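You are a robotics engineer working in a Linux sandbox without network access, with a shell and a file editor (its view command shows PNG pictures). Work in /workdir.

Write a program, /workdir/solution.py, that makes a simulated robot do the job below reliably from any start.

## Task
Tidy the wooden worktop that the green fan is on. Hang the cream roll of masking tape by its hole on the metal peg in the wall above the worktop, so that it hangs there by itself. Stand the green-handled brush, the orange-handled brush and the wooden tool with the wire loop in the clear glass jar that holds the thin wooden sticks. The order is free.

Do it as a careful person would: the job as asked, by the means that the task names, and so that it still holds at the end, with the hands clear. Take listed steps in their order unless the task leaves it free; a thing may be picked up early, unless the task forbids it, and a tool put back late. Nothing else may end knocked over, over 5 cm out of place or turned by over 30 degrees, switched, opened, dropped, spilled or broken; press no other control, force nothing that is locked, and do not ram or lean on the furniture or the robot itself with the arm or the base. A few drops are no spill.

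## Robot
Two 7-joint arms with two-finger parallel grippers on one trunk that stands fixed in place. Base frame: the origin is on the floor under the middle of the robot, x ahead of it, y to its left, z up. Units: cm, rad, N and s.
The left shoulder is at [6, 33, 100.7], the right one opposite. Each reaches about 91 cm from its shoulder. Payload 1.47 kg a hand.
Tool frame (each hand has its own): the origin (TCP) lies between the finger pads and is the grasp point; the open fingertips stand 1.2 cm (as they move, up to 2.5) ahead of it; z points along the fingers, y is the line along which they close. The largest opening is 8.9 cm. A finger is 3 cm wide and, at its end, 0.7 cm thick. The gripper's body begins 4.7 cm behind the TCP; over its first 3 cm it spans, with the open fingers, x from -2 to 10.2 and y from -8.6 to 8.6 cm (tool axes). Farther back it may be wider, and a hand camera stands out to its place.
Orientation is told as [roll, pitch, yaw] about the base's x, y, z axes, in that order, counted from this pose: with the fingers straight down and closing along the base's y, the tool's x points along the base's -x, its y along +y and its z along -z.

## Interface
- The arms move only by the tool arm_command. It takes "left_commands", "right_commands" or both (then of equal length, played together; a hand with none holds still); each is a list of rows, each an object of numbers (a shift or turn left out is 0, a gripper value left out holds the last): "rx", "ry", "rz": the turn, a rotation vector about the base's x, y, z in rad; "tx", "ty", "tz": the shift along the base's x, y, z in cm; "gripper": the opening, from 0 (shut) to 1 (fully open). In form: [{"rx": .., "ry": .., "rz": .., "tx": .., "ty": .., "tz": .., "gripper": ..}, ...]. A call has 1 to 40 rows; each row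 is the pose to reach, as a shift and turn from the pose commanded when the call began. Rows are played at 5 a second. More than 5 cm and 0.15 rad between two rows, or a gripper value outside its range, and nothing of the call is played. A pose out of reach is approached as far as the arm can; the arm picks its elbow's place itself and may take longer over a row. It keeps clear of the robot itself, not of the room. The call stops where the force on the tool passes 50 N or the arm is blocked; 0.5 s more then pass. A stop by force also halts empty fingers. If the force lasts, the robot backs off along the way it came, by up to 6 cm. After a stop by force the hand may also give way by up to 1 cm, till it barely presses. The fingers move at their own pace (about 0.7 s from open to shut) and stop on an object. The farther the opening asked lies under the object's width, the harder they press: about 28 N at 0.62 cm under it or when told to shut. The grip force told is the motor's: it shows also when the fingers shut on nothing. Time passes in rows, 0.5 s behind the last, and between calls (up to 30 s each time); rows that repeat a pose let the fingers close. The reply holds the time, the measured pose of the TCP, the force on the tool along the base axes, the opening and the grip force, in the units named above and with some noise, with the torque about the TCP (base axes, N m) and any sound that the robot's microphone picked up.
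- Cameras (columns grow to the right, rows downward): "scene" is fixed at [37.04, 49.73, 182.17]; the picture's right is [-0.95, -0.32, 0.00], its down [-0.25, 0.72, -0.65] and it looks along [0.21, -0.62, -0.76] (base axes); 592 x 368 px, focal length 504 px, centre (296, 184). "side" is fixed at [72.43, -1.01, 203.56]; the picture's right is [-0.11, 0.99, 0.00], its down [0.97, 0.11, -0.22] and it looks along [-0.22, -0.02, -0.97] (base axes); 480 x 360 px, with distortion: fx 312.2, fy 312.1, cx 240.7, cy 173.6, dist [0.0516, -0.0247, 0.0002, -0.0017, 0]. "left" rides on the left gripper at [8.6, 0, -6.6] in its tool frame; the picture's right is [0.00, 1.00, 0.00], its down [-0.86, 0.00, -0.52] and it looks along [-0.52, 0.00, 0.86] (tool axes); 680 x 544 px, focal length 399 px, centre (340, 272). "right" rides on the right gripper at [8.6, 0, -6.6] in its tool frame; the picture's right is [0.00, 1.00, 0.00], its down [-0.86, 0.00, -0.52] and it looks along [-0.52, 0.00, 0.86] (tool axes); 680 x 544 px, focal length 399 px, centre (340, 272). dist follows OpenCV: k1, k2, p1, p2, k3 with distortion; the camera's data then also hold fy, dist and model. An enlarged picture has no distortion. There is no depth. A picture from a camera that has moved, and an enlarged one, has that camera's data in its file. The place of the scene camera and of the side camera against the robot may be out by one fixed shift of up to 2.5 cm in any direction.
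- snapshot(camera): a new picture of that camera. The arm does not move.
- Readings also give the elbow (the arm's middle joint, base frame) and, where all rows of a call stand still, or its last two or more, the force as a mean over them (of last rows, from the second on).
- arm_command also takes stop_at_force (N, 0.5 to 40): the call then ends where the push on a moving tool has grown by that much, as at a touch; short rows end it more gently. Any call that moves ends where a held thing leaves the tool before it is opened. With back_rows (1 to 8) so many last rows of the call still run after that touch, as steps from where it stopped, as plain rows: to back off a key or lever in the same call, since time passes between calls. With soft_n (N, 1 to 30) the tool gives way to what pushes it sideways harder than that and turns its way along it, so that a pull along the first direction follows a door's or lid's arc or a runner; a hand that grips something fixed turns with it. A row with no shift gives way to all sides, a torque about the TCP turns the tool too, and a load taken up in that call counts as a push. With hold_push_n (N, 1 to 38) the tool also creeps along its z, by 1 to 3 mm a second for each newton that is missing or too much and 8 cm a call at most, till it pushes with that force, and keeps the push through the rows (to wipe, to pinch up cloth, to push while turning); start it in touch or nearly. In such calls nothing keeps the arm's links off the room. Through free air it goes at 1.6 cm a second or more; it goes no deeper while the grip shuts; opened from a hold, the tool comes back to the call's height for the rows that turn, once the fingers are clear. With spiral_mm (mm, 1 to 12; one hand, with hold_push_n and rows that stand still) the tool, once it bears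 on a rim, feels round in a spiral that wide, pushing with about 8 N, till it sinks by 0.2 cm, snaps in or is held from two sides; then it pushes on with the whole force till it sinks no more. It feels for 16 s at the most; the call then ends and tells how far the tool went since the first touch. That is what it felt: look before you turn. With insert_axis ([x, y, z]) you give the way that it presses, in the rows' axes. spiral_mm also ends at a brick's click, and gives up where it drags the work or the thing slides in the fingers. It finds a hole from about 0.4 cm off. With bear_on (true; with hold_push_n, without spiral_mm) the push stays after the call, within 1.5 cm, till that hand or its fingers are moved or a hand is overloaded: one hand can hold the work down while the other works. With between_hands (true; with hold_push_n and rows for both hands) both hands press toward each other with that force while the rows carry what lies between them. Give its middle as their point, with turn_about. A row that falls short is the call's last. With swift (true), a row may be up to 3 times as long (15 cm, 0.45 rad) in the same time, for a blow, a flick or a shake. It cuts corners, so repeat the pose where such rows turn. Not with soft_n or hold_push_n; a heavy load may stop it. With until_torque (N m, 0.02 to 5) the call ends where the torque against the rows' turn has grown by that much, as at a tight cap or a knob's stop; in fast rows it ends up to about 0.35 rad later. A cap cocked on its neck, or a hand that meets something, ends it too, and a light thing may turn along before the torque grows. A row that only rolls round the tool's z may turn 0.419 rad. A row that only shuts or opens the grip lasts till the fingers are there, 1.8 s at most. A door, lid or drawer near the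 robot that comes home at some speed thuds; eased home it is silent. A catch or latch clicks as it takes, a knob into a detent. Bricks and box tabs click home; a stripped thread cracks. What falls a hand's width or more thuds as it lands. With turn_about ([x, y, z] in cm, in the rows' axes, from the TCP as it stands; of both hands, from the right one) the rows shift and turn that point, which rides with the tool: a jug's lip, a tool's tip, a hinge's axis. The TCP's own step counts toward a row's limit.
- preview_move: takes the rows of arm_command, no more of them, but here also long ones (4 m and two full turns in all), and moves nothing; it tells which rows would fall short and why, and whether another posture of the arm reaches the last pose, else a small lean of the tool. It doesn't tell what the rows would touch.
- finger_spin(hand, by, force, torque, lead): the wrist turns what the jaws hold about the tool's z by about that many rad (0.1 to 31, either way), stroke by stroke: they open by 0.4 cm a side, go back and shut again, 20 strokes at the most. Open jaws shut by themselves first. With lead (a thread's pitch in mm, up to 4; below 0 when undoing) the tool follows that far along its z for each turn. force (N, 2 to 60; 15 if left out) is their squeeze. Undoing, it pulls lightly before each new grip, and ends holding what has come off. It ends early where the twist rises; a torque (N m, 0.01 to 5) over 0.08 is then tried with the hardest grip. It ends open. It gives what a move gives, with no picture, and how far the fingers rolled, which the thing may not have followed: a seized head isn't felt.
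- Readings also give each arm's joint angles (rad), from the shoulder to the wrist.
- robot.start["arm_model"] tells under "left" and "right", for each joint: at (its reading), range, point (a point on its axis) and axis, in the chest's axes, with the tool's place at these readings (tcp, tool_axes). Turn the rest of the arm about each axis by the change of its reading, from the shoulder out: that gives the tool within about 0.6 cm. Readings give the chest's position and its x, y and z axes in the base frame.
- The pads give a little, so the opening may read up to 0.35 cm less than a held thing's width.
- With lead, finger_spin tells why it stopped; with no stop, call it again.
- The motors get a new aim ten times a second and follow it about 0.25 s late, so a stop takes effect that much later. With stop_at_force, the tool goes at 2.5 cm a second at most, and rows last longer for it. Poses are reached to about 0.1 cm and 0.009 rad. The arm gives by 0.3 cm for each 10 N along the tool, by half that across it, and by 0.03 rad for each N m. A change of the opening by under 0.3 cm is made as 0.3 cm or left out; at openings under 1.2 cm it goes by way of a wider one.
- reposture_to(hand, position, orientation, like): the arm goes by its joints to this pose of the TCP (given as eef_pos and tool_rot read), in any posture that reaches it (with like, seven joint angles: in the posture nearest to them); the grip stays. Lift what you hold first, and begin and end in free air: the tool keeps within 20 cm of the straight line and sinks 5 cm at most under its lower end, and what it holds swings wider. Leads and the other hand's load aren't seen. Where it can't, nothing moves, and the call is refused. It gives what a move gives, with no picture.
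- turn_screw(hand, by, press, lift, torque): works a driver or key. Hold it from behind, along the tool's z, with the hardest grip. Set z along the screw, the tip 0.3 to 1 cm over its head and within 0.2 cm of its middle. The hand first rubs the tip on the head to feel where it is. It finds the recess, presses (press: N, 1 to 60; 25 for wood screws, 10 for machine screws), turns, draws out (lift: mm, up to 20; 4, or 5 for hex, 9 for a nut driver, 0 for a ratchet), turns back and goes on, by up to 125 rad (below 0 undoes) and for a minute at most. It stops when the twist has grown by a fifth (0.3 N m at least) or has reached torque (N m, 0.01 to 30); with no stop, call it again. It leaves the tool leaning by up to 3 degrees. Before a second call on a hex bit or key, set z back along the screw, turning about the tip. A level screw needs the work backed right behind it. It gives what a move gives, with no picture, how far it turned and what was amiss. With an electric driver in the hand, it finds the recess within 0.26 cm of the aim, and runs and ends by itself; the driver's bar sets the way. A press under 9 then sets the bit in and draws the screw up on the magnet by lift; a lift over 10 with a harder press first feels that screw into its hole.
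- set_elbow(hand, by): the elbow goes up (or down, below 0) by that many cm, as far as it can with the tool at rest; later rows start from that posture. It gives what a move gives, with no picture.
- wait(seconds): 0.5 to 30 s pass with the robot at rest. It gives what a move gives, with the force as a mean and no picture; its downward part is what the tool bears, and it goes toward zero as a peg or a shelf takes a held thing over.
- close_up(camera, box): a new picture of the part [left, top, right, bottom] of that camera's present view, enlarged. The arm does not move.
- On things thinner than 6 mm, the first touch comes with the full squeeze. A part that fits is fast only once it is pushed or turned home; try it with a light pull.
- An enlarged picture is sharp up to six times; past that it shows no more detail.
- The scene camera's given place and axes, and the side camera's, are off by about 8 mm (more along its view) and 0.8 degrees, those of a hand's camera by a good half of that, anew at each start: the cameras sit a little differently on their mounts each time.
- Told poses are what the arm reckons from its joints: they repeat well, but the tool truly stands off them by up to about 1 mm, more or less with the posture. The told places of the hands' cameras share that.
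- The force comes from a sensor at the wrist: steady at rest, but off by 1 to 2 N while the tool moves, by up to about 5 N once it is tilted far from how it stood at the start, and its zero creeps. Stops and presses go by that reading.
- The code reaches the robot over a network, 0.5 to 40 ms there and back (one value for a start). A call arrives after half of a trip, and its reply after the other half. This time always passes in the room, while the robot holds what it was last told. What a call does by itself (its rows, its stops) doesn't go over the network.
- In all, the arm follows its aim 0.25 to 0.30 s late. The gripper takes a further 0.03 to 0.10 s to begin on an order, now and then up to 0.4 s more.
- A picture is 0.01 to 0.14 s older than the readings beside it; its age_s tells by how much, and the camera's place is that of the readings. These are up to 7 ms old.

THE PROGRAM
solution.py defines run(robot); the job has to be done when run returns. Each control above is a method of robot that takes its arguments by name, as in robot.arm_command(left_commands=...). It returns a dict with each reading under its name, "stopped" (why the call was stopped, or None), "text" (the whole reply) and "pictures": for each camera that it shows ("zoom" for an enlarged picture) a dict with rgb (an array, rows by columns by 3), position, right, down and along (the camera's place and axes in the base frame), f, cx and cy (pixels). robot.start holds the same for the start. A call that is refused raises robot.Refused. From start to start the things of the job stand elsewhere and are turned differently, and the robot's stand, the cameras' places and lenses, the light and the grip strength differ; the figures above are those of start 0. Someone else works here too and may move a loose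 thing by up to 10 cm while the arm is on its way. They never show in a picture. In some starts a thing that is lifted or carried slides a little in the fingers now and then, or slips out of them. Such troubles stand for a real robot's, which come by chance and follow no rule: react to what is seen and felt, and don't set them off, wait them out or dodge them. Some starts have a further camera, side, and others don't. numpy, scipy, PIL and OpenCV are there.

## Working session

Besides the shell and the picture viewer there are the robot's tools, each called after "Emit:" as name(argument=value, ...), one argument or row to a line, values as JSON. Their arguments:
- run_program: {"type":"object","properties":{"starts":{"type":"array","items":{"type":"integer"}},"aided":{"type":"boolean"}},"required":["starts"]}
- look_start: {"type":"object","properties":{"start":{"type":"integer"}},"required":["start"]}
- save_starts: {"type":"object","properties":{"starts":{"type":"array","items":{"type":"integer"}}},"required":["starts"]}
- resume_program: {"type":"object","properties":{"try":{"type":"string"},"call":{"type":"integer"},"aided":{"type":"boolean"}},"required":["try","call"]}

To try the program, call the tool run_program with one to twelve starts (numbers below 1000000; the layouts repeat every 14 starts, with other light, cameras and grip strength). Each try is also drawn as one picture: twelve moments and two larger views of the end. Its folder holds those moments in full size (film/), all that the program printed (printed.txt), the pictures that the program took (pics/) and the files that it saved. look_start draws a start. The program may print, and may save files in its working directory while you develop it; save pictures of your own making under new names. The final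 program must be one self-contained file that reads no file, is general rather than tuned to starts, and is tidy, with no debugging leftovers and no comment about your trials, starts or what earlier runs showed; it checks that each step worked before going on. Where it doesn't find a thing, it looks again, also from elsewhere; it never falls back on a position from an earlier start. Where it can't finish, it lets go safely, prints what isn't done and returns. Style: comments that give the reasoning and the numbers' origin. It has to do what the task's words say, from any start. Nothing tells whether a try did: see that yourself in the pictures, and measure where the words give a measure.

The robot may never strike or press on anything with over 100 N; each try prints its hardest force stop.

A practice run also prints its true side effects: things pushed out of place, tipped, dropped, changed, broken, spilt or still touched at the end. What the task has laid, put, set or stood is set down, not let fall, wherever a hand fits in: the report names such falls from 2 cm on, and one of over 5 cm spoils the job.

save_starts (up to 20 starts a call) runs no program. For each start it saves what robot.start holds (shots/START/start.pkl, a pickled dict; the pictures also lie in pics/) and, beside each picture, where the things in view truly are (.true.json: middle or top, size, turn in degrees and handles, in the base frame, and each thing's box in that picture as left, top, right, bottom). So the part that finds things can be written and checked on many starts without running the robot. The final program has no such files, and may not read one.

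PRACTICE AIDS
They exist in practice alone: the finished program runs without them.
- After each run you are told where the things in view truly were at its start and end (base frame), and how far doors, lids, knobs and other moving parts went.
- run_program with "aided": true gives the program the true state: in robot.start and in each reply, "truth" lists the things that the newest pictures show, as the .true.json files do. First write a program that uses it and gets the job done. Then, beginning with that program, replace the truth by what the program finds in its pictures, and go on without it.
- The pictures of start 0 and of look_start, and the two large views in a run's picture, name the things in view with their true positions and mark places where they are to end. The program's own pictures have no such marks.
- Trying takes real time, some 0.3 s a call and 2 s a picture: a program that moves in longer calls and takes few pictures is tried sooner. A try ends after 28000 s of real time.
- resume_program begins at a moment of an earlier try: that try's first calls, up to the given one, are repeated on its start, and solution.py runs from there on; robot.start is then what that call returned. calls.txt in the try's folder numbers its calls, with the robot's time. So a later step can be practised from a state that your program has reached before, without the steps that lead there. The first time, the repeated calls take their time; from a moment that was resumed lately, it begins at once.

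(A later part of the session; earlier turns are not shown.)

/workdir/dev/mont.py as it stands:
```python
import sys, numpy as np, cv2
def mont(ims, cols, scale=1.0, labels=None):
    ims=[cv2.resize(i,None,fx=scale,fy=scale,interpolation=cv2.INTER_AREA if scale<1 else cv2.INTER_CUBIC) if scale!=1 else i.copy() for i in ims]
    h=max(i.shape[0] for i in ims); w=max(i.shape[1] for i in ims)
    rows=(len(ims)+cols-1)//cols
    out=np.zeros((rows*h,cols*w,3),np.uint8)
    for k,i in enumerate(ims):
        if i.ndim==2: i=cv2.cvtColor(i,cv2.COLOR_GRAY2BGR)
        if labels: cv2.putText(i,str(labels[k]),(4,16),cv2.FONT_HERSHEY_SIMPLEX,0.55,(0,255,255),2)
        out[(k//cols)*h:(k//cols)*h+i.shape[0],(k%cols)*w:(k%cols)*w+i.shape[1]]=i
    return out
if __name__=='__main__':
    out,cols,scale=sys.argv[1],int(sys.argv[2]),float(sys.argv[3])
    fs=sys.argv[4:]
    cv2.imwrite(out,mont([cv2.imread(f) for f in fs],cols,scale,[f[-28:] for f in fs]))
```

```bash
cd /workdir && cat src/p6_stand.py src/p7_run.py dev/hook.py dev/rl.py dev/build.py
```

```text
# ---------------------------------------------------------------------------
# Standing a tool in the jar. The hand leans over its head and pinches the ferrule with the pads' corners.
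# A quarter turn then hangs it foot down, with the hand beside the jar and clear of the sticks.
# ---------------------------------------------------------------------------

LEANS = np.radians((55, 45))    # the more the hand leans, the nearer it gets to the rim later
HOVER = 2.5                     # the hand takes a last look from this far above a grasp
Grasp = collections.namedtuple("Grasp", "pose opening along for_jar")


def pinch(tool, place, z, along, yaw, pitch, roll=0.0, spare=0.8, for_jar=False):
    """Grasp of a lying tool at this place along it, with the lowest corner of the pads on the wood."""
    foot, direction = place
    hand, radius = hand_axes(yaw, pitch, roll), tool.radius(along)
    # The outline of a pad, seen along the closing line, and the stretch of it that is lower than the tool's top.
    rim = np.vstack([np.linspace((x, 0, fingertip(1)), (x2, 0, z2), 30) for x, x2, z2 in (
        (-PAD_HALF_WIDTH, PAD_HALF_WIDTH, fingertip(1)), (-PAD_HALF_WIDTH, -PAD_HALF_WIDTH, -1), (PAD_HALF_WIDTH, PAD_HALF_WIDTH, -1))]) @ hand.T
    reach = rim[rim[:, 2] < rim[:, 2].min() + 1.5 * radius] @ heading(yaw)
    skew = abs(np.sin(yaw - bearing(direction)))
    # Room for the tool between the pads, also where it passes askew, and some to spare on each side.
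    opening = (np.ptp(reach) * skew + 2 * radius) / np.sqrt(1 - skew ** 2) + 2 * spare
    position = foot + along * direction - heading(yaw) * (reach.max() + reach.min()) / 2
    position[2] = z - rim[:, 2].min() + (opening / 2 + 0.7) * abs(np.sin(roll))
    return Grasp((position, hand), opening, along, for_jar)


def room_for(grasp, solids):
    poses = [shifted(grasp.pose, rise * UP) for rise in (0, HOVER / 2, HOVER)]
    room = np.inf if all(map(reachable, poses)) else -np.inf
    for pose in poses:
        room = min(room, clearance(pose, grasp.opening, solids)) if room > 0 else room
    return room


def jar_pinches(tool, place, z):
    return [pinch(tool, place, z, tool.pinch, bearing(-place[1]), lean, for_jar=True) for lean in LEANS]


def tool_grasps(scene, tool):
    """Grasps, best first: those that serve for the jar, then any by which to lay the tool somewhere better."""
    place, z, solids = scene.lying[tool], scene.top.z, scene.solids("worktop", tool.name)
    for grasp in jar_pinches(tool, place, z):
        # The pads need the wood under them to feel its level.
        if room_for(grasp, solids) > 1.2 and scene.top.holds(place[0] + tool.pinch * place[1], 1.0):
            yield grasp
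    alongs = [along for along in np.arange(1.5, tool.handle + 1, 1.0)
              if tool.radius(along) > 0.24 and scene.top.holds(place[0] + along * place[1], 1.0)]
    # Square grasps first; only a tool wedged between obstacles needs the hand askew or tipped sideways.
    for skews, rolls, spare, least in (((0,), (0,), 0.8, 1.2), ((0, 15, -15, 30, -30, 40, -40), (0, 5, -5), 0.45, 0.2)):
        rated = []
        for along, side, pitch, skew, roll in itertools.product(alongs, (0, 180), (0, 15, -15, 30, -30, 45, 60), skews, rolls):
            if roll == 0 or tool.radius(along) > 0.35:      # tipped pads would miss a thin handle
                grasp = pinch(tool, place, z, along, bearing(place[1]) + np.radians(side + skew), *np.radians((pitch, roll)), spare)
                room = room_for(grasp, solids)
                if room > least:
                    awkward = abs(along - tool.length / 2) / 20 + abs(pitch) / 200 + abs(skew) / 150 + abs(roll) / 25
                    rated.append((min(room, 2.0) - awkward, grasp))
        yield from (grasp for _, grasp in sorted(rated, key=lambda pair: -pair[0])[:8])


def tool_in_place(scene, tool):
    """Look at the tool from where the hand is and note its place. Returns how far it has moved."""
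    foot, direction = scene.lying[tool]
    place = find_lying_tool(tool, [scene.picture()], scene.top, foot + direction * tool.length / 2, 19)
    note("tool look", s=scene.top.last_score, foot=place and place[0], yaw=place and np.degrees(bearing(place[1]))) #DEV
    if place is None:
        raise Trouble(f"the {tool.name} is no longer where it was seen")
    scene.lying[tool] = place
    return max(np.linalg.norm(place[0] - foot + along * (place[1] - direction)) for along in (0, tool.handle))


def take_tool(scene, tool):
    """Grip the tool and lift it a little. Returns the grasp, and the foot and direction in the tool frame."""
    hand = scene.hand
    for _ in range(5):
        for grasp in tool_grasps(scene, tool):
            hand.grip(grasp.opening)
            way = scene.way_to(shifted(grasp.pose, HOVER * UP))
            if way:
                break
        else:
            raise Trouble(f"the hand cannot get at the {tool.name}")
        note("grasp", tool=tool.name, s=grasp.along, jar=grasp.for_jar, ang=np.degrees(hand_angles(grasp.pose)), op=grasp.opening, room=room_for(grasp, scene.solids("worktop", tool.name))) #DEV
        foot, direction = scene.lying[tool]
        hand.follow(way)
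        if tool_in_place(scene, tool) > 0.7:
            continue
        seen = scene.lying[tool]
        pose = shifted(grasp.pose, (seen[0] - foot + grasp.along * (seen[1] - direction)) * (1, 1, 0))
        hand.go(shifted(pose, HOVER * UP))
        hand.feel(shifted(pose, 0.4 * UP), 3.0, 0.3) or hand.feel(shifted(pose, -0.5 * UP), 3.0, 0.08)
        note("touch", dz=hand.pose[0][2] - pose[0][2]) #DEV
        # Higher than the wood, the fingers have come down on the tool or on something else.
        if abs(hand.pose[0][2] - pose[0][2]) < 0.3 and tool_in_place(scene, tool) < 0.5:
            break
        hand.go(shifted(pose, HOVER * UP), 1.0)
    else:
        raise Trouble(f"the fingers did not come down astride the {tool.name}")
    hand.go(shifted(hand.pose, 0.05 * UP))
    hand.grip(0)
    note("tool grip", w=hand.opening) #DEV
    (position, frame), (foot, direction) = hand.pose, scene.lying.pop(tool)
    if not -0.4 < hand.opening - 2 * tool.radius(grasp.along) < 0.35 or hand.opening < 0.2:
        raise Trouble(f"the fingers did not shut on the {tool.name}")
    # Shutting, the pads have centred the tool and turned it square to them.
    across = np.array([1, 0, 1])
    point, direction = (foot + grasp.along * direction - position) @ frame * across, unit(direction @ frame * across)
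    hand.go(shifted(hand.pose, HOVER * UP), 1.0)
    return grasp, (point - grasp.along * direction, direction)


def tool_points(tool, held):
    return [np.linspace(held[0], held[0] + tool.length * held[1], 12)]


def tool_in_hand(scene, tool, held):
    """The tool's foot and direction in the tool frame as the camera shows them: it may have slid or pivoted."""
    view, (position, frame) = scene.picture(), scene.hand.pose
    view.clear[:] = 1       # here the fingers are the background
    match, point = ToolMatch(tool, [view]), held[0] + tool.pinch * held[1]

    def placed(slid, pivot, aside=0.0):
        direction = turn((0, pivot, 0)) @ held[1]
        return point + (0, aside, 0) - (tool.pinch + slid) * direction, direction

    def score(change):
        foot, direction = placed(*change)
        return match(position + frame @ foot, frame @ direction)

    rough = max(itertools.product(np.arange(-3, 3.1, 0.3), np.radians(np.arange(-24, 25, 3)), (0,)), key=score)
    change, best = best_near(score, rough, (0.2, 0.03, 0.05))
    note("tool held", s=best, slid=change[0], pivot=np.degrees(change[1]), aside=change[2], s0=score((0, 0, 0)), w=scene.hand.opening) #DEV
    return held


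def lay_tool(scene, tool, grasp, held):
    """Lay the held tool down in the open, turned so that the hand can lean over its head."""
    hand, top = scene.hand, scene.top
    solids, (position, frame) = scene.solids("worktop"), hand.pose
    centre_held = held[0] + held[1] * tool.length / 2
    spots = grid(top.middle, 24, 3.0, top.z + max(tool.radii)).reshape(-1, 3)
    # Nearest first to a spot 6 cm short of the middle, which is clear of the things along the wall.
    spots = spots[np.argsort(np.linalg.norm(spots - top.middle + (6, 0, 0), axis=1))]
    for least, centre, swing in itertools.product((3.0, 1.5), spots[top.holds(spots, tool.length / 2 + 1)], (45, 75, 15, 105, -15, -45)):
        direction = -heading(bearing(centre - SHOULDER) + np.radians(swing))
        place = centre - direction * tool.length / 2, direction
        laid = turn((bearing(direction) - bearing(frame @ held[1])) * UP) @ frame
        pose = np.append((centre - laid @ centre_held)[:2], grasp.pose[0][2]), laid
        if (min(solid.clearance(np.linspace(place[0], place[0] + tool.length * direction, 12)) for solid in solids) > least
                and room_for(jar_pinches(tool, place, top.z)[0], solids) > least
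                and room_for(grasp._replace(pose=pose), solids) > least):
            way = scene.way_to(shifted(pose, HOVER * UP), tool_points(tool, held))
            if way:
                break
    else:
        raise Trouble(f"no free place to lay the {tool.name}")
    hand.follow(way)
    hand.feel(shifted(pose, -0.3 * UP), 3.0)
    hand.grip(grasp.opening)
    hand.go(shifted(hand.pose, HOVER * UP), 1.0)
    scene.lying[tool] = place
    note("laid", foot=place[0], yaw=np.degrees(bearing(place[1]))) #DEV


ENTRY_RADIUS = 1.8      # the foot goes down this far from the jar's axis, on the hand's side of the sticks


def entry_sides(scene, view):
    """Sides of the jar (as angles), freest first. From above, an empty jar shows only circles:
    any edge across them belongs to something that stands in it."""
    offsets = grid((0, 0), JAR_RADIUS, 0.05, 0)
    sheet = cv2.GaussianBlur(view.sample(view.tone, scene.jar + JAR_HEIGHT * UP + offsets), (0, 0), 1.5)
    gx, gy = (cv2.Sobel(sheet, cv2.CV_32F, *order) / 2 for order in ((1, 0), (0, 1)))
    radius = np.linalg.norm(offsets, axis=-1)
    across = np.linalg.norm(gx * offsets[..., 1:2] - gy * offsets[..., :1], axis=-1) / np.maximum(radius, 0.5)
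    clutter = np.clip(across / 0.1 - 0.5, 0, 1) * (radius < JAR_RADIUS - 0.1)
    costs = {}
    for side in np.radians(np.arange(-180, 180, 10)):
        out, aside = offsets @ heading(side), np.abs(offsets @ heading(side + np.pi / 2))
        # What lies in the foot's own lane counts most; the open fingers need 2.3 cm to each side.
        costs[side] = np.sum(clutter * (out > 0.6) * (np.exp(-(aside / 0.9) ** 2) + 0.5 * np.exp(-(aside / 2.3) ** 2) * (radius > 2)))
    note("sides", best=[(int(round(np.degrees(s))), int(costs[s])) for s in sorted(costs, key=costs.get)[:4]]) #DEV
    return sorted(costs, key=costs.get)


def holding_pose(held, foot, side, lean):
    """Hand pose, on that side, that has the held tool's foot at this place and its head leaning away by lean."""
    frame = hand_axes(side, np.arctan2(held[1][0], -held[1][2]) + lean)
    return foot - frame @ held[0], frame


def stand_tool(scene, tool, held, sides):
    hand = scene.hand
    load, above = tool_points(tool, held), (JAR_HEIGHT + 1.0) * UP
    for side in sides[:12]:
        out = heading(side)
        # From this pose, 7 cm short and leaning, the camera looks past the tool down into the jar.
        spying = holding_pose(held, scene.jar + 7 * out + above + 1.5 * UP, side, np.radians(45))
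        lowest = holding_pose(held, scene.jar + ENTRY_RADIUS * out + 2 * UP, side, 0.0)
        if reachable(lowest) and clearance(lowest, 1.8, scene.solids("jar", "sticks")) > 1.0:
            way = scene.way_to(spying, load, but=("sticks",))
            if way:
                break
    else:
        raise Trouble("the hand cannot get at the jar")
    hand.follow(way)
    jar, score = find_round([scene.picture()], JAR_CIRCLES, scene.jar, LEVEL, 13, scene.top.holds)
    note("jar spy", side=np.degrees(side), d=jar - scene.jar, s=score) #DEV
    held = tool_in_hand(scene, tool, held)
    lean = np.radians(4)
    entry = holding_pose(held, scene.jar + ENTRY_RADIUS * out + above, side, lean)
    hand.go(entry)
    held = tool_in_hand(scene, tool, held)
    # Down till the foot feels the floor or the fingers are 0.35 cm above the rim.
    points = entry[0] + hand_points(1.8) @ entry[1].T - scene.jar
    over_rim = points[np.linalg.norm(points[:, :2], axis=1) < JAR_RADIUS + 0.3]
    depth = min(over_rim[:, 2].min() - JAR_HEIGHT - 0.35, above[2] - JAR_FLOOR + 0.4)
    touched = hand.feel(shifted(entry, -depth * UP), 2.5, 0.3)
    foot = hand.pose[0] + hand.pose[1] @ held[0] - scene.jar
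    note("inserted", touched=touched, foot=foot, depth=depth, F=hand.reading["right_wrist_force"]) #DEV
    scene.picture() #DEV
    hand.grip(1.8)
    hand.go(shifted(hand.pose, -3 * hand.pose[1][:, 2] + 2 * out), 0.7)
    hand.go(shifted(hand.pose, 4 * UP + 3 * out))


def tidy_tool(scene, tool):
    sides = entry_sides(scene, scene.look_into_jar())
    for _ in range(4):
        grasp, held = take_tool(scene, tool)
        if grasp.for_jar:
            return stand_tool(scene, tool, tool_in_hand(scene, tool, held), sides)
        lay_tool(scene, tool, grasp, held)
    raise Trouble(f"the {tool.name} could not be turned to suit the hand")


def run(robot):
    if robot.start["left_eef_pos"][1] < 40:
        shift = 42 - robot.start["left_eef_pos"][1]
        robot.arm_command(left_commands=[{"ty": float(y)} for y in np.linspace(0, shift, 14)[1:]])
    scene = Scene(Hand(robot))
    scene.survey(TOOLS, scene.find_worktop())
    scene.find_peg()
    try:
        hang_roll(scene)
        roll_hangs(scene)
    except Trouble as trouble:
        print("TROUBLE", trouble)
        return
    for tool in TOOLS:
        try:
            tidy_tool(scene, tool)
        except Trouble as trouble:
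            print("TROUBLE", trouble)
            return
    scene.look_into_jar()
    scene.look(scene.jar + (-14, 14, 26), scene.jar + 8 * UP, heading(-0.8), zoom=1.8)


# ---- development hook ----
import pickle, sys, traceback, time
_LOG=open('log.txt','w'); _VIEWS=[]; _ST={}
def _fmt(v):
    if isinstance(v,(np.ndarray,list,tuple)):
        try: return str(np.round(np.array(v,float),2).tolist()).replace(' ','')
        except Exception: return str(v)
    return '%.2f'%v if isinstance(v,(float,np.floating)) else str(v)
def note(tag,**k):
    h=_ST.get('hand')
    _LOG.write('%5.0f c%d v%d %s: %s\n'%(h.reading['clock'] if h else 0,_ST.get('calls',0),len(_VIEWS)-1,tag,' '.join(f'{a}={_fmt(b)}' for a,b in k.items()))); _LOG.flush()
_print=print
def print(*a,**k):
    note('PRINT '+' '.join(map(str,a))); _print(*a,**k)
_SHORT={'masking tape roll':'roll','wire loop tool':'loop','worn green brush':'green','worn orange brush':'orange','stick jar':'jar','kitchen timer':'timer','small drying fan':'fan'}
class _Proxy:
    def __init__(s,r): s._r=r; s.start=r.start; s.Refused=r.Refused
    def __getattr__(s,n):
        f=getattr(s._r,n)
        def g(**k):
            _ST['calls']=_ST.get('calls',0)+1
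            r=f(**k); _ST['last']=r
            if n=='arm_command' and r['stopped'] and 'stop_at_force' not in k: note('STOP',why=r['stopped'],text=r['text'][:300])
            if n=='arm_command' and r['stopped'] and 'stop_at_force' in k and 'as much as was asked' not in r['stopped']: note('stop',why=r['stopped'])
            if n=='reposture_to': note('reposture',was=_ST['hand'].reading['right_joint angles'],now=r['right_joint angles'])
            if n=='preview_move' and 'every row' not in r['text']: note('preview',t=r['text'][:250])
            return r
        return g
_pic=Hand.picture
def _picture(self,zoom=None):
    _ST['hand']=self
    v=_pic(self,zoom); T={_SHORT[o['name']]:o for o in _ST['last'].get('truth',[]) if o['name'] in _SHORT}
    who=[f.name for f in traceback.extract_stack()[:-1] if f.name not in('picture','look','<listcomp>')][-1]
    p={'f':v.f,'cx':v.centre[0]+0.5,'cy':v.centre[1]+0.5,'position':v.told_eye,'right':v.told_axes[:,0],'down':v.told_axes[:,1],'along':v.told_axes[:,2]}
    _VIEWS.append(dict(who=who,jpg=cv2.imencode('.png',v.rgb)[1].tobytes(),p=p,pose=v.tool_pose,opening=v.opening,truth=T,joints=self.reading['right_joint angles']))
    for n,o in T.items():
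        c=np.array(o.get('centre',o.get('top'))); 
        if 'centre' not in o: c=c+[0,0,4.8]
        near=np.linalg.norm(c-v.tool_pose[0])<9 and v.opening<1.5 and n not in('jar','timer')
        if near: note('   truth in hand '+n,at=(c-v.tool_pose[0])@v.tool_pose[1],yaw=o.get('yaw'),tilt=o.get('tilt'))
        elif n in _ST and np.linalg.norm(_ST[n]-c)>0.25: note('   truth moved '+n,to=c,by=c-_ST[n],yaw=o.get('yaw'),tilt=o.get('tilt'))
        _ST[n]=c
    return v
Hand.picture=_picture
_init=Scene.__init__
def _scene_init(self,hand): _init(self,hand); _ST['scene']=self
Scene.__init__=_scene_init
_run=run
def run(robot):
    t0=time.time()
    try: _run(_Proxy(robot))
    except Exception as e:
        note('EXCEPTION',tb=traceback.format_exc()[-900:]); _print('EXC',repr(e))
    s=_ST['scene']; note('end',real=time.time()-t0)
    pickle.dump(dict(views=_VIEWS,mount=s.hand.mount,top=s.top and dict(z=s.top.z,wood=s.top.wood,low=s.top.low,high=s.top.high,solids={k:[x.corners for x in v] for k,v in s.top.solids.items()}),jar=s.jar,peg=s.peg),open('data.pkl','wb'))
import sys,pickle,glob,re,time,os; sys.path.insert(0,'dev')
from mont import mont
for f in sorted(glob.glob('src/p[1-6]*.py')): exec(compile(open(f).read(),f,'exec'))
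def note(tag,**k): pass
def rl(run,n):
    d=pickle.load(open(glob.glob(f'runs/{run:03d}_start{n}/data.pkl')[0],'rb'))
    W=Worktop.__new__(Worktop); W.__dict__.update(d['top']); W.solids={k:[Solid(c) for c in v] for k,v in d['top']['solids'].items()}
    class L:
        def __len__(s): return len(d['views'])
        def who(s,w): return [i for i,v in enumerate(d['views']) if v['who']==w]
        def __getitem__(s,i):
            x=d['views'][i]; p=dict(x['p'],rgb=cv2.imdecode(np.frombuffer(x['jpg'],np.uint8),1))
            v=W.adopt(View(p,x['pose'],x['opening'],d['mount'])); v.truth=x['truth']; v.who=x['who']; v.joints=x['joints']; return v
    return L(),W,d
def sheet(V,idx,cols,scale,out='dev/m1.png'): cv2.imwrite(out,mont([V[i].rgb[...,::-1] for i in idx],cols,scale,[f'{i} {V[i].who}' for i in idx]))
import glob,sys
src=''.join(open(f).read() for f in sorted(glob.glob('src/p*.py')))
if sys.argv[1:]==['final']:
    src=''.join(l for l in src.splitlines(True) if not l.rstrip().endswith('#DEV'))
else: src+=open('dev/hook.py').read()
open('solution.py','w').write(src); compile(src,'solution.py','exec'); print(len(src.splitlines()),'lines')
```

```bash
cd /workdir && cat src/p2a_calib.py src/p2b_worktop.py src/p2c_tools.py src/p2d_round.py
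```

```text
# ---------------------------------------------------------------------------
# The worktop's level and the camera's true mount, from the wood's own grain and stains.
# ---------------------------------------------------------------------------

def features(gray, mask):
    points, descriptors = cv2.SIFT_create(3000, contrastThreshold=0.01).detectAndCompute(gray, mask)
    return np.array([p.pt for p in points]).reshape(-1, 2), descriptors


def matches(a, b):
    """Pixels of the features that two pictures clearly share (Lowe's ratio test)."""
    if min(len(a[0]), len(b[0])) < 2:
        return np.zeros((0, 2)), np.zeros((0, 2))
    pairs = [m for m, runner_up in cv2.BFMatcher().knnMatch(a[1], b[1], k=2) if m.distance < 0.8 * runner_up.distance]
    return a[0][[m.queryIdx for m in pairs]], b[0][[m.trainIdx for m in pairs]]


def rough_top(first, second):
    """Middle of the level surface that fills most of two views taken a short step apart, or None."""
    pixels = matches(*(features(cv2.cvtColor(v.rgb, cv2.COLOR_RGB2GRAY), v.unhidden(40)) for v in (first, second)))
    points, miss = meet(first.eye, first.rays(pixels[0]), second.eye, second.rays(pixels[1]))
    # Only what lies within the arms' reach counts: that leaves out the floor.
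    points = points[(miss < 0.5) & (np.linalg.norm(points - first.eye, axis=1) < 95)]
    company = np.abs(points[:, 2, None] - points[:, 2]) < 1.0
    if len(points) == 0 or company.sum(1).max() < 40:
        return None
    level = points[company[company.sum(1).argmax()]]
    return np.append(np.percentile(level[:, :2], [3, 97], axis=0).mean(0), np.median(level[:, 2]))


def calibrate(views, middle):
    """The mount and the worktop's height at which all views put its marks in the same places.
    Returns them with those marks, or None if the views do not agree."""
    ground, step = grid(middle, 40, 0.1, middle[2]), 0.1
    found = []
    for view in views:
        flat = view.sample(cv2.cvtColor(view.rgb, cv2.COLOR_RGB2GRAY), ground).astype(np.uint8)
        found.append(features(flat, (view.sample(view.unhidden(40), ground) > 0.99).astype(np.uint8)))
    links = []
    for i, j in itertools.combinations(range(len(views)), 2):
        a, b = (ground[0, 0] + np.pad(p * step, ((0, 0), (0, 1))) for p in matches(found[i], found[j]))
        near = np.linalg.norm(a - b, axis=1) < 4.0      # the stated errors shift a mark by less than this
        links.append((views[i], views[i].project(a[near]), views[j], views[j].project(b[near])))

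    def places(guess):
        for view in views:
            view.set_mount(guess[:6])
        return (np.concatenate([a.on_level(pixels, guess[6]) for a, pixels, _, _ in links]),
                np.concatenate([b.on_level(pixels, guess[6]) for _, _, b, pixels in links]))

    def misfit(guess):
        return np.subtract(*places(guess))[:, :2].ravel()

    guess = np.append(np.zeros(6), middle[2])
    if misfit(guess).size < 200:
        return None
    for tolerance in (0.5, 0.15, 0.05):     # marks on things that stand up drop out as this shrinks
        guess = least_squares(misfit, guess, loss="cauchy", f_scale=tolerance, x_scale=[0.02] * 3 + [1] * 4).x
    a, b = places(guess)
    marks = a[np.linalg.norm(a - b, axis=1) < 0.15]
    return (guess[:6], guess[6], marks) if len(marks) >= 100 else None


# ---------------------------------------------------------------------------
# The worktop and what stands on it. Sizes and colours were measured in the hand camera's pictures.
# ---------------------------------------------------------------------------

def cylinder(start, along, radius):
    angles = np.linspace(0, 2 * np.pi, 16, endpoint=False)
    ring = radius * heading(angles) @ axes(along, np.roll(along, 1)).T + start
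    return np.concatenate([ring, ring + along])


def block(low, high):
    return np.array(list(itertools.product(*zip(low, high))), float)


# Things that must not be touched: their tone against the wood, the convex parts that show that
# tone, and further parts; all from the middle of the foot. They stand square to the worktop.
FIXTURES = {
    "fan": ((0.15, -0.40, -0.19),
            [cylinder((0, 0, 0), (0, 0, 1.8), 6.4), cylinder((-2.7, 0, 13.5), (5.1, 0, 0), 8.7)],
            [cylinder((2, 0, 13.5), (4.5, 0, 0), 3.3), block((-4.8, -2, 0), (5.5, 2, 3.3)),
             block((-2, -2, 0), (5.5, 2, 11))]),
    "drawers": ((-0.45, -0.33, -0.37),
                [block((-6, -10.4, 0), (6, 10.4, 9.8))],
                [block((-6.5, -10.4, 0), (-6, 10.4, 9.8))]
                + [block((-8.1, y - 1.3, 0.8), (-6, y + 1.3, 7.0)) for y in (-6.8, 0, 6.8)]),
    "timer": ((-0.9, 1.1, -0.1),
              [cylinder((0, 0, 3.8), (0, 0, 1.7), 3.0)],
              [cylinder((0, 0, 0), (0, 0, 6.2), 3.3)]),
}


class Solid:
    """A convex obstacle."""

    def __init__(self, corners):
        self.corners, self.faces = corners, np.unique(ConvexHull(corners).equations.round(6), axis=0)

    def clearance(self, points):
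        """Least distance to the points; near edges and corners it errs on the low side."""
        return (points @ self.faces[:, :3].T + self.faces[:, 3]).max(-1).min(-1)


def tones(rgb):
    """Log of green, of red/green and of green/blue: light and colour cast only add constants to these."""
    log = np.log(rgb.astype(np.float32) + 4)
    return np.stack([log[..., 1], log[..., 0] - log[..., 1], log[..., 1] - log[..., 2]], -1)


def outline(view, parts):
    """1 where these convex parts show in the view."""
    mask = np.zeros(view.rgb.shape[:2], np.uint8)
    for corners in parts:
        if np.min((corners - view.eye) @ view.axes[:, 2]) > 0.5:
            pixels = np.clip(view.project(corners), -3e4, 3e4) * 16
            cv2.fillConvexPoly(mask, cv2.convexHull(pixels.round().astype(np.int32)), 1, shift=4)
    return mask


def best_near(score, guess, steps):
    """Values near the guess with the highest score, and that score. steps: a first stride for each."""
    guess, steps = np.asarray(guess, float), np.asarray(steps, float)
    simplex = np.vstack([np.zeros(len(guess)), np.eye(len(guess))])
    found = minimize(lambda u: -score(guess + u * steps), simplex[0], method="Nelder-Mead",
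                     options={"initial_simplex": simplex, "xatol": 0.02, "fatol": np.inf})
    return guess + found.x * steps, -found.fun


def peak(values, points):
    return points[np.unravel_index(values.argmax(), values.shape)]


def flat_picture(views, ground):
    """Median tone of a level grid over the views that show it (0 where none does), and where any does."""
    valid = np.array([v.sample(v.clear, ground) > 0.99 for v in views])[..., None]
    ranked = np.sort(np.where(valid, [v.sample(v.tone, ground) for v in views], np.inf), axis=0)
    count = valid.sum(0)
    pair = [np.take_along_axis(ranked, np.maximum(rank, 0)[None], 0)[0] for rank in ((count - 1) // 2, count // 2)]
    return np.where(count > 0, (pair[0] + pair[1]) / 2, 0).astype(np.float32), count[..., 0] > 0


class Worktop:
    """Height, edges and tone of the worktop, and the obstacles on it."""

    def __init__(self, views, z, marks):
        self.z, self.solids = z, {}
        self.wood = np.median(np.concatenate([v.sample(tones(v.rgb), marks)[v.sample(v.unhidden(), marks) > 0.99]
                                              for v in views]), axis=0)
        # The wood's marks give most of its extent; the edges proper come once the fixtures are known.
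        self.low, self.high = np.percentile(marks[:, :2], [2, 98], axis=0) + [[-4], [4]]
        self.find_fixtures([self.adopt(v) for v in views])
        self.find_edges([self.adopt(v) for v in views])

    @property
    def middle(self):
        return np.append((self.low + self.high) / 2, self.z)

    def adopt(self, view):
        """Give a view its tones against the wood, and a mask of where no finger or fixture is in the way."""
        hiding = [solid.corners for name in FIXTURES for solid in self.solids.get(name, [])]
        view.tone, view.clear = tones(view.rgb) - self.wood, view.unhidden() * (1 - outline(view, hiding))
        return view

    def holds(self, points, margin=0.0):
        """Which points lie over the worktop, at least margin from its edges."""
        flat = np.asarray(points)[..., :2]
        return np.all((flat > self.low + margin) & (flat < self.high - margin), axis=-1)

    def find_fixtures(self, views):
        for name, (tone, shown, further) in FIXTURES.items():
            offs = [v.tone - np.array(tone, np.float32) for v in views]
            tolerance = 0.07 + 0.2 * np.linalg.norm(tone[1:])
            masks = [(np.hypot(off[..., 1], off[..., 2]) < tolerance) & (np.abs(off[..., 0]) < 0.6) for off in offs]
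            ground = grid(self.middle, 36, 0.5, self.z + np.mean(shown[0][:, 2]))
            votes = ndimage.gaussian_filter(np.mean([v.sample(m, ground) for v, m in zip(views, masks)], 0), 4)
            # Pixels of its tone speak for an outline that takes them in, all others a little against.
            gains = [((m - 0.3) * v.clear).astype(np.float32) for v, m in zip(views, masks)]

            def cover(foot):
                parts = [part + np.append(foot, self.z) for part in shown]
                return sum(float(gain[outline(v, parts) > 0].sum()) for v, gain in zip(views, gains))

            foot, score = best_near(cover, peak(votes * self.holds(ground), ground)[:2], (2, 2))
            if score > 0:
                self.solids[name] = [Solid(part + np.append(foot, self.z)) for part in shown + further]

    def find_edges(self, views):
        """Each edge is the first line, going outward, along which the wood ends or the tone jumps."""
        ground = grid(self.middle, 45, 0.25, self.z)
        flat, inside = flat_picture(views, ground)[0], self.holds(ground, 5)
        for axis, (sheet, places) in enumerate([(flat[inside.any(1)], ground[0, 1:-1, 0]),
                                                (flat[:, inside.any(0)].swapaxes(0, 1), ground[1:-1, 0, 1])]):
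            foreign = np.linalg.norm(sheet[:, 1:-1] * (0.2, 1, 1), axis=-1) > 0.22
            jumps = np.linalg.norm((sheet[:, 2:] - sheet[:, :-2]) * (0.5, 1, 1), axis=-1) > 0.12
            # The median keeps a brush that lies along a line from counting as the end of the wood.
            edges = places[(ndimage.median_filter(foreign.mean(0), 9) > 0.25) | (jumps.mean(0) > 0.6)]
            self.low[axis] = np.max(edges[edges < self.low[axis] + 5], initial=self.low[axis] - 8)
            self.high[axis] = np.min(edges[edges > self.high[axis] - 5], initial=self.high[axis] + 15)


# ---------------------------------------------------------------------------
# The three tools. Places along a tool count from its foot, the end of the handle.
# ---------------------------------------------------------------------------

GREY = np.array([0.0, -0.22, -0.27])     # the tone of anything colourless against the wood
TOOL_SEEN = 0.45                         # a tool in plain view scores 0.6 to 0.9, cord or grain under 0.3


class Tool:
    """Shape and colour of a tool: a coloured handle, then a colourless head (ferrule, bristles)."""

    def __init__(self, name, tone, contrast, handle, head, length, radii, pinch):
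        self.name, self.tone, self.contrast = name, np.array(tone), contrast
        self.handle, self.head, self.length = handle, head, length
        self.radii = radii      # at the foot, half way along the handle, at its end, at the head's end
        self.pinch = pinch      # where it is held for the jar: on the ferrule, so that most of it hangs below

    def radius(self, along):
        return np.interp(along, (0, self.handle / 2, self.handle, self.head), self.radii)

    def unlikeness(self, tone):
        """How far each tone is from the handle's and from the head's. Brightness counts less, for shadows."""
        return np.stack([np.linalg.norm((tone - self.tone) * (0.4, 1, 1), axis=-1) / self.contrast,
                         np.linalg.norm((tone - GREY) * (0.1, 1, 1), axis=-1) / 0.2], -1).astype(np.float32)


TOOLS = [
    # The pale handle's tone is set brighter than it is, so that it stands out in glare as in shade.
    Tool("wire loop tool", (0.8, -0.08, -0.05), 0.15, 7.75, 9.45, 11.45, (0.27, 0.45, 0.36, 0.3), pinch=8.8),
    Tool("green brush", (-0.4, -0.6, 0.04), 0.35, 12.05, 15.7, 16.05, (0.14, 0.29, 0.29, 0.2), pinch=12.7),
    Tool("orange brush", (0.0, 0.35, 0.5), 0.3, 12.05, 15.7, 16.05, (0.14, 0.29, 0.29, 0.2), pinch=12.7),
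]


class ToolMatch:
    """Scores a place of a tool in some views: the share of it that stands out in its own colours."""

    def __init__(self, tool, views):
        self.views, self.images = views, [np.dstack([tool.unlikeness(v.tone), v.clear]) for v in views]
        self.along = np.arange(-1.45, tool.head, 0.1)
        radius = tool.radius(self.along)[:, None]
        self.across = np.hstack([radius * (-0.7, 0, 0.7), radius + (0.12, 0.3), -radius - (0.12, 0.3)])
        # The handle's colour just beyond its ends counts against a place: that pins it lengthwise.
        on_handle, on_head = (self.along > 0) & (self.along < tool.handle), self.along > tool.handle
        beyond = ~on_handle & (self.along < tool.handle + 1.5)
        self.weights = np.column_stack([on_handle - 0.7 * beyond, on_head]) / np.sum(self.along > 0)

    def __call__(self, foot, direction):
        axis = foot + self.along[:, None] * direction
        found, seen = 0, 0
        for view, image in zip(self.views, self.images):
            side = unit(np.cross(direction, view.eye - foot))
            values = view.sample(image, axis[:, None] + self.across[..., None] * side)
            flanks = np.minimum(values[:, 3:5, :2].mean(1), values[:, 5:, :2].mean(1))
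            clear = values[..., 2:].min(1) > 0.99
            found = found + clear * np.tanh(1.5 * np.maximum(flanks - values[:, :3, :2].mean(1), -0.05))
            seen = seen + clear
        return float(np.sum(self.weights * found / np.maximum(seen, 1)))


def find_lying_tool(tool, views, top, centre, reach):
    """Foot and direction of the tool where it lies on the worktop within reach of centre, or None."""
    step, height = 0.125, top.z + max(tool.radii)
    ground = grid(centre, reach, step, height)
    flat, seen = flat_picture(views, ground)
    layers = np.dstack([tool.unlikeness(flat), seen & top.holds(ground, -3)])
    size, flank = len(ground), round((max(tool.radii) + 0.3) / step)
    handle, head = round(tool.handle / step), round((tool.head - tool.handle) / step)
    candidates = []
    for angle in np.radians(np.arange(0, 360, 3)):
        # In a copy turned by this angle the tool runs along the rows, so running sums score every place.
        warp = cv2.getRotationMatrix2D((size // 2, size // 2), np.degrees(angle), 1)
        warp[:, 2] += size // 5
        turned = cv2.blur(cv2.warpAffine(layers, warp, (size + size // 5 * 2,) * 2), (4, 2))
        flanks = np.minimum(np.roll(turned, flank, 0), np.roll(turned, -flank, 0))
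        sums = np.cumsum(np.clip(flanks - turned, 0, 0.7) * (turned[..., 2:] > 0.99), axis=1)
        scores = (sums[:, handle:-head, 0] - sums[:, :-handle - head, 0]
                  + sums[:, handle + head:, 1] - sums[:, handle:-head, 1])
        row, column = np.unravel_index(scores.argmax(), scores.shape)
        foot = ground[0, 0, :2] + step * (cv2.invertAffineTransform(warp) @ (column, row, 1))
        candidates.append((np.append(foot, height), heading(angle)))
    match = ToolMatch(tool, views)
    foot, direction = max(candidates, key=lambda place: match(*place))
    # The handle alone matches either way round; the finer fit of both ways tells which end has the head.
    place, score = max((fit_lying_tool(match, foot, direction),
                        fit_lying_tool(match, foot + direction * tool.handle, -direction)), key=lambda fit: fit[1])
    top.last_score = score #DEV
    return place if score > TOOL_SEEN else None


def fit_lying_tool(match, foot, direction):
    side = np.cross(UP, direction)

    def placed(shifts):     # along the tool, sideways at the foot, sideways 10 cm from it
        return foot + shifts[0] * direction + shifts[1] * side, unit(10 * direction + (shifts[2] - shifts[1]) * side)

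    shifts, score = best_near(lambda s: match(*placed(s)), (0, 0, 0), (0.5, 0.15, 0.15))
    return placed(shifts), score


# ---------------------------------------------------------------------------
# Round things: the jar, the roll of tape and the plate of the peg.
# ---------------------------------------------------------------------------

JAR_RADIUS, JAR_HEIGHT, JAR_FLOOR = 3.1, 10.5, 0.5
ROLL_OUTER, ROLL_INNER, ROLL_WIDTH = 4.87, 4.25, 1.9
PEG_RADIUS, PEG_LENGTH, PLATE_RADIUS, PLATE_THICKNESS = 0.35, 7.2, 1.8, 0.3
# The circles that show each thing, as (height along its axis, radius).
JAR_CIRCLES = ((JAR_FLOOR, 2.7), (JAR_HEIGHT, JAR_RADIUS))
ROLL_CIRCLES = ((ROLL_WIDTH, ROLL_INNER), (ROLL_WIDTH, ROLL_OUTER))
PLATE_CIRCLES = ((PLATE_THICKNESS / 2, PLATE_RADIUS),)
# In plain view these score about 0.85, 0.55 and 0.65; other things in the room stay under 0.25.
ROLL_SEEN, JAR_SEEN, PLATE_SEEN = 0.35, 0.3, 0.4
WALL_AXES = axes((-1, 0, 0), (0, -1, 0))     # z points out of the wall, at the robot


def edge_field(tone, blur, half):
    """Strength (0 to 1; a half at that slope per pixel) and direction of the edges in a picture of tones.
    The direction is given by the doubled angle of the slope, which ignores an edge's sign."""
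    smooth = cv2.GaussianBlur(tone, (0, 0), blur)
    gx, gy = (cv2.Sobel(smooth, cv2.CV_32F, *order) / 8 for order in ((1, 0), (0, 1)))
    strength = np.sum(gx ** 2 + gy ** 2, -1, keepdims=True) + half ** 2
    return np.dstack([np.sum(gx ** 2 - gy ** 2, -1), np.sum(2 * gx * gy, -1)]) / strength


def circle_scores(views, circles, centre, frame, reach, step):
    """Places for a thing's foot in the plane of frame's x and y, and for each the share of its
    circles along which the views show an edge that runs with the circle."""
    margin = round(max(radius for _, radius in circles) / step) + 3
    offsets = grid((0, 0), margin * step, step, 0)
    distance, twice = np.linalg.norm(offsets, axis=-1), 2 * np.arctan2(offsets[..., 1], offsets[..., 0])
    plane = centre + grid((0, 0), reach + margin * step, step, 0) @ frame.T
    scores = 0
    for height, radius in circles:
        field, seen = np.zeros(plane.shape[:2] + (2,), np.float32), 0
        for view in views:
            sheet = view.sample(np.dstack([view.tone, view.clear]), plane + height * frame[:, 2])
            clear = cv2.erode(sheet[..., 3], np.ones((5, 5))) > 0.99
            field += edge_field(sheet[..., :3], 1.0, 0.03) * clear[..., None]
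            seen = seen + clear
        ring = np.exp(-0.5 * ((distance - radius) / step) ** 2)
        for part, phase in enumerate((np.cos(twice), np.sin(twice))):
            scores = scores + cv2.filter2D(field[..., part] / np.maximum(seen, 1), -1, ring * phase / ring.sum())
    inner = (slice(margin, -margin),) * 2
    return plane[inner], scores[inner] / len(circles)


def find_round(views, circles, centre, frame, reach, allowed=None):
    """Best foot for a round thing within reach of centre, and its score: first coarsely, then finely."""
    places, scores = circle_scores(views, circles, centre, frame, reach, 0.15)
    if allowed:
        scores = scores * allowed(places)
    places, fine = circle_scores(views, circles, peak(scores, places), frame, 0.4, 0.05)
    return peak(fine, places), float(scores.max())


class RollMatch:
    """Scores any pose of the roll in one close view: the share of its four rims that show as edges."""

    def __init__(self, view):
        self.view, self.field = view, edge_field(view.tone, 2.5, 0.015) * view.clear[..., None]
        angles = np.linspace(0, 2 * np.pi, 72, endpoint=False)
        self.rims = np.array([radius * heading(angles) + height * UP
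                              for radius in (ROLL_INNER, ROLL_OUTER) for height in (0, ROLL_WIDTH)])

    def __call__(self, foot, frame):
        points = foot + self.rims @ frame.T
        pixels = self.view.project(points)
        run = np.roll(pixels, 1, 1) - np.roll(pixels, -1, 1)
        twice = 2 * np.arctan2(run[..., 1], run[..., 0])
        field = self.view.sample(self.field, points)
        return -float(np.mean(field[..., 0] * np.cos(twice) + field[..., 1] * np.sin(twice)))
```

View /workdir/start0/pics/000_scene.png

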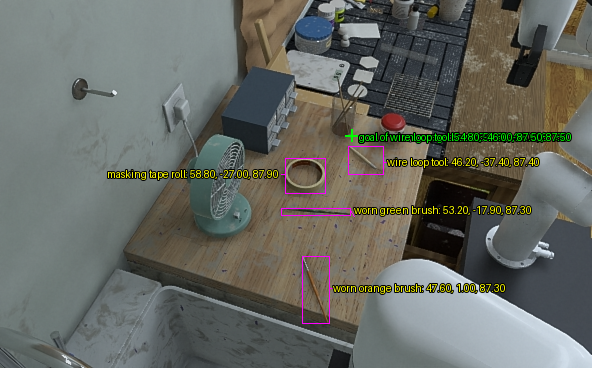

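```bash
cd /workdir && ls runs/010_start22 runs/010_start22/film && cat runs/010_start22/log.txt | cut -c1-230
```

```text
runs/010_start22:
calls.txt
data.pkl
film
film.png
log.txt
pics
printed.txt
solution.py

runs/010_start22/film:
00_0s.png
01_18s.png
02_52s.png
03_75s.png
04_95s.png
05_117s.png
06_151s.png
07_181s.png
08_214s.png
09_253s.png
10_319s.png
11_364s.png
   27 c20 v6 survey: roll=[53.8,-21.9,87.04] jar=[49.8,-40.9,87.04] js=0.35 wire=[39.55,-16.8,87.49] gree=[44.15,4.17,87.33] oran=[25.58,-2.87,87.33]
   59 c33 v10 peg: peg=[85.04,5.08,127.01] miss=0.00 s=[0.47,0.73]
   72 c38 v11 roll look: roll=[53.85,-21.95,87.04] s=0.69
   75 c40 v12 roll look: roll=[53.85,-21.95,87.04] s=0.43
   77 c41 v12 roll grip: w=0.84
   79 c43 v13    truth in hand roll: at=[-0.08,-4.34,1.88] yaw=-88.00 tilt=0
   79 c43 v13 roll held: s=0.42 xz=[-0.27,1.94] tip=-1.21 k=0.90 w=0.84 j=[0.94,-0.04,-0.76,2.16,-0.03,1.0,0.98]
   87 c47 v14    truth in hand roll: at=[-0.09,-4.37,1.8] yaw=-89.00 tilt=89
   87 c47 v14 roll held: s=0.44 xz=[-0.24,2.12] tip=-0.97 k=0.91 w=0.84 j=[1.0,0.34,-0.56,1.44,-1.66,0.46,1.88]
   99 c50 v14 roll lowered: by=[-0.04,-0.05,2.65] touched=True F=[-1.3,-2.1,0.2] w=0.84 j=[0.77,0.66,-0.52,1.07,-1.47,0.33,1.79]
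  110 c56 v14 reposture: was=[1.33,-0.5,-0.61,1.63,-0.42,1.54,0.32] now=[0.32,-0.36,0.01,1.65,0.0,1.45,-0.01]
  120 c60 v15    truth moved roll: to=[81.7,5.0,123.5] by=[8.3,0.1,-2.7] yaw=-84.00 tilt=85
  120 c60 v15 roll hangs: s=0.78 at=[-2.43,-0.19,0.38,-0.04]
  130 c64 v16 jar top: jar=[49.8,-40.95,87.04] s=0.58
  130 c65 v17 sides: best=[[100.0,269.0],[90.0,282.0],[110.0,296.0],[80.0,299.0]]
  132 c67 v17 grasp: tool=wire loop tool s=5.50 jar=False ang=[-97.82,-0.0,0.0] op=2.42 room=5.44
  140 c70 v18 tool look: s=0.70 foot=[39.62,-16.59,87.49] yaw=-81.40
  147 c73 v18 touch: dz=-0.05
  147 c74 v19 tool look: s=0.74 foot=[39.58,-16.62,87.49] yaw=-80.50
  150 c76 v19 tool grip: w=0.87
  170 c83 v19 laid: foot=[57.93,-18.59,87.49] yaw=154.82
  172 c85 v19 grasp: tool=wire loop tool s=8.80 jar=True ang=[-48.59,55.0,0.0] op=2.25 room=3.73
  181 c88 v20    truth moved loop: to=[52.6,-16.0,87.4] by=[12.1,6.5,0.0] yaw=155.00 tilt=1
  181 c88 v20 tool look: s=0.83 foot=[57.88,-18.48,87.49] yaw=153.82
  188 c91 v20 touch: dz=-0.05
  188 c92 v21 tool look: s=0.74 foot=[57.97,-18.54,87.49] yaw=154.49
  191 c94 v21 tool grip: w=0.71
  193 c96 v22    truth in hand loop: at=[0.55,0.05,4.71] yaw=153.00 tilt=3
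  193 c96 v22 tool held: s=0.61 slid=-0.52 pivot=6.42 aside=0.08 s0=0.32 w=0.71
  202 c100 v23    truth in hand loop: at=[0.54,0.09,4.94] yaw=-81.00 tilt=45
  202 c100 v23 jar spy: side=100.00 d=[-6.4,-5.0,0.0] s=0.24
  202 c101 v24    truth in hand loop: at=[0.54,0.09,4.94] yaw=-81.00 tilt=45
  202 c101 v24 tool held: s=0.71 slid=-0.89 pivot=9.52 aside=0.05 s0=0.66 w=0.71
  206 c103 v25    truth in hand loop: at=[0.65,0.06,4.93] yaw=-97.00 tilt=86
  206 c103 v25 tool held: s=0.57 slid=-0.18 pivot=-19.03 aside=-0.01 s0=0.33 w=0.71
  213 c105 v25 inserted: touched=False foot=[-0.31,1.76,3.39] depth=8.16 F=[0.0,0.1,-0.7]
  213 c106 v26    truth in hand loop: at=[0.63,0.11,4.86] yaw=-89.00 tilt=86
  224 c112 v27    truth moved loop: to=[50.9,-40.8,93.0] by=[1.2,-1.2,-3.1] yaw=-78.00 tilt=78
  224 c112 v27 jar top: jar=[49.85,-40.95,87.04] s=0.48
  224 c113 v28 sides: best=[[110.0,325.0],[100.0,350.0],[120.0,368.0],[90.0,426.0]]
  226 c115 v28 grasp: tool=green brush s=8.50 jar=False ang=[-27.94,-0.0,0.0] op=2.18 room=2.90
  232 c117 v29 tool look: s=0.86 foot=[43.82,4.08,87.33] yaw=11.84
  238 c120 v29 touch: dz=-0.06
  238 c121 v30 tool look: s=0.86 foot=[43.82,4.07,87.33] yaw=11.96
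  242 c123 v30 tool grip: w=0.65
  260 c130 v30 laid: foot=[60.01,-19.57,87.33] yaw=154.82
  262 c132 v30 grasp: tool=green brush s=12.70 jar=True ang=[-50.11,55.0,0.0] op=2.15 room=3.21
  272 c135 v31    truth moved green: to=[52.7,-16.1,87.3] by=[0.9,-21.8,0.0] yaw=-25.00 tilt=1
  272 c135 v31 tool look: s=0.88 foot=[60.1,-19.42,87.33] yaw=155.09
  279 c138 v31 touch: dz=-0.06
  279 c139 v32 tool look: s=0.85 foot=[60.1,-19.44,87.33] yaw=155.06
  282 c141 v32 tool grip: w=0.59
  284 c143 v33    truth in hand green: at=[1.42,0.13,6.02] yaw=-26.00 tilt=1
  284 c143 v33 tool held: s=0.67 slid=-0.37 pivot=1.84 aside=0.04 s0=0.62 w=0.59
  294 c147 v34    truth in hand green: at=[1.39,0.09,6.05] yaw=109.00 tilt=46
  294 c147 v34 jar spy: side=110.00 d=[-0.15,0.3,0.0] s=0.26
  294 c148 v35    truth in hand green: at=[1.39,0.09,6.05] yaw=109.00 tilt=46
  294 c148 v35 tool held: s=0.72 slid=-0.17 pivot=0.65 aside=0.14 s0=0.32 w=0.59
  297 c150 v36    truth in hand green: at=[1.41,0.03,6.06] yaw=96.00 tilt=87
  297 c150 v36 tool held: s=0.64 slid=-0.15 pivot=5.41 aside=0.05 s0=0.46 w=0.59
  307 c152 v36 inserted: touched=True foot=[-0.57,1.76,0.37] depth=11.40 F=[-0.2,-0.7,-0.6]
  307 c153 v37    truth in hand green: at=[1.39,0.04,6.0] yaw=101.00 tilt=87
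  319 c160 v38    truth moved green: to=[50.3,-41.5,95.0] by=[0.8,-1.8,-0.5] yaw=108.00 tilt=68
  319 c160 v38 jar top: jar=[49.85,-40.95,87.04] s=0.43
  319 c161 v39 sides: best=[[20.0,599.0],[30.0,602.0],[10.0,605.0],[130.0,616.0]]
  320 c163 v39 grasp: tool=orange brush s=12.70 jar=True ang=[98.78,55.0,0.0] op=2.15 room=2.81
  328 c166 v40    truth moved green: to=[51.9,-41.4,94.9] by=[1.6,0.1,-0.1] yaw=96.00 tilt=66
  328 c166 v40    truth moved jar: to=[51.5,-40.7,92.3] by=[1.7,0.3,0.0] yaw=-97.00 tilt=0
  328 c166 v40    truth moved loop: to=[52.5,-40.6,93.0] by=[1.5,0.1,0.0] yaw=-86.00 tilt=76
  328 c166 v40 tool look: s=0.85 foot=[25.56,-2.93,87.33] yaw=-46.55
  334 c169 v40 touch: dz=-0.07
  334 c170 v41    truth moved green: to=[52.5,-41.7,94.9] by=[0.6,-0.3,0.0] yaw=93.00 tilt=66
  334 c170 v41    truth moved jar: to=[52.1,-40.9,92.3] by=[0.6,-0.2,0.0] yaw=-98.00 tilt=0
  334 c170 v41    truth moved loop: to=[53.2,-40.9,93.0] by=[0.7,-0.3,0.0] yaw=-88.00 tilt=75
  334 c170 v41 tool look: s=0.83 foot=[25.54,-2.91,87.33] yaw=-46.42
  338 c172 v41 tool grip: w=0.59
  340 c174 v42    truth in hand orange: at=[1.31,0.04,6.02] yaw=134.00 tilt=1
  340 c174 v42 tool held: s=0.68 slid=-0.25 pivot=1.46 aside=0.04 s0=0.66 w=0.59
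  347 c178 v43    truth in hand orange: at=[1.3,-0.06,6.07] yaw=20.00 tilt=46
  347 c178 v43 jar spy: side=20.00 d=[2.4,0.1,0.0] s=0.33
  347 c179 v44    truth in hand orange: at=[1.3,-0.06,6.07] yaw=20.00 tilt=46
  347 c179 v44 tool held: s=0.69 slid=0.12 pivot=-0.55 aside=-0.08 s0=0.61 w=0.59
  350 c181 v45    truth in hand orange: at=[1.31,-0.06,5.95] yaw=23.00 tilt=87
  350 c181 v45 tool held: s=0.67 slid=4.51 pivot=-13.11 aside=-0.03 s0=0.51 w=0.59
  359 c183 v45 inserted: touched=True foot=[1.71,0.63,0.33] depth=11.40 F=[0.9,1.1,0.5]
  359 c184 v46    truth in hand green: at=[2.47,1.61,5.99] yaw=93.00 tilt=66
  359 c184 v46    truth in hand orange: at=[1.31,-0.03,5.99] yaw=22.00 tilt=87
  359 c184 v46    truth in hand loop: at=[4.25,1.09,7.14] yaw=-89.00 tilt=75
  364 c187 v46 PRINT TROUBLE the arm fell short of its pose: 
  364 c187 v46 end: real=387.08
```

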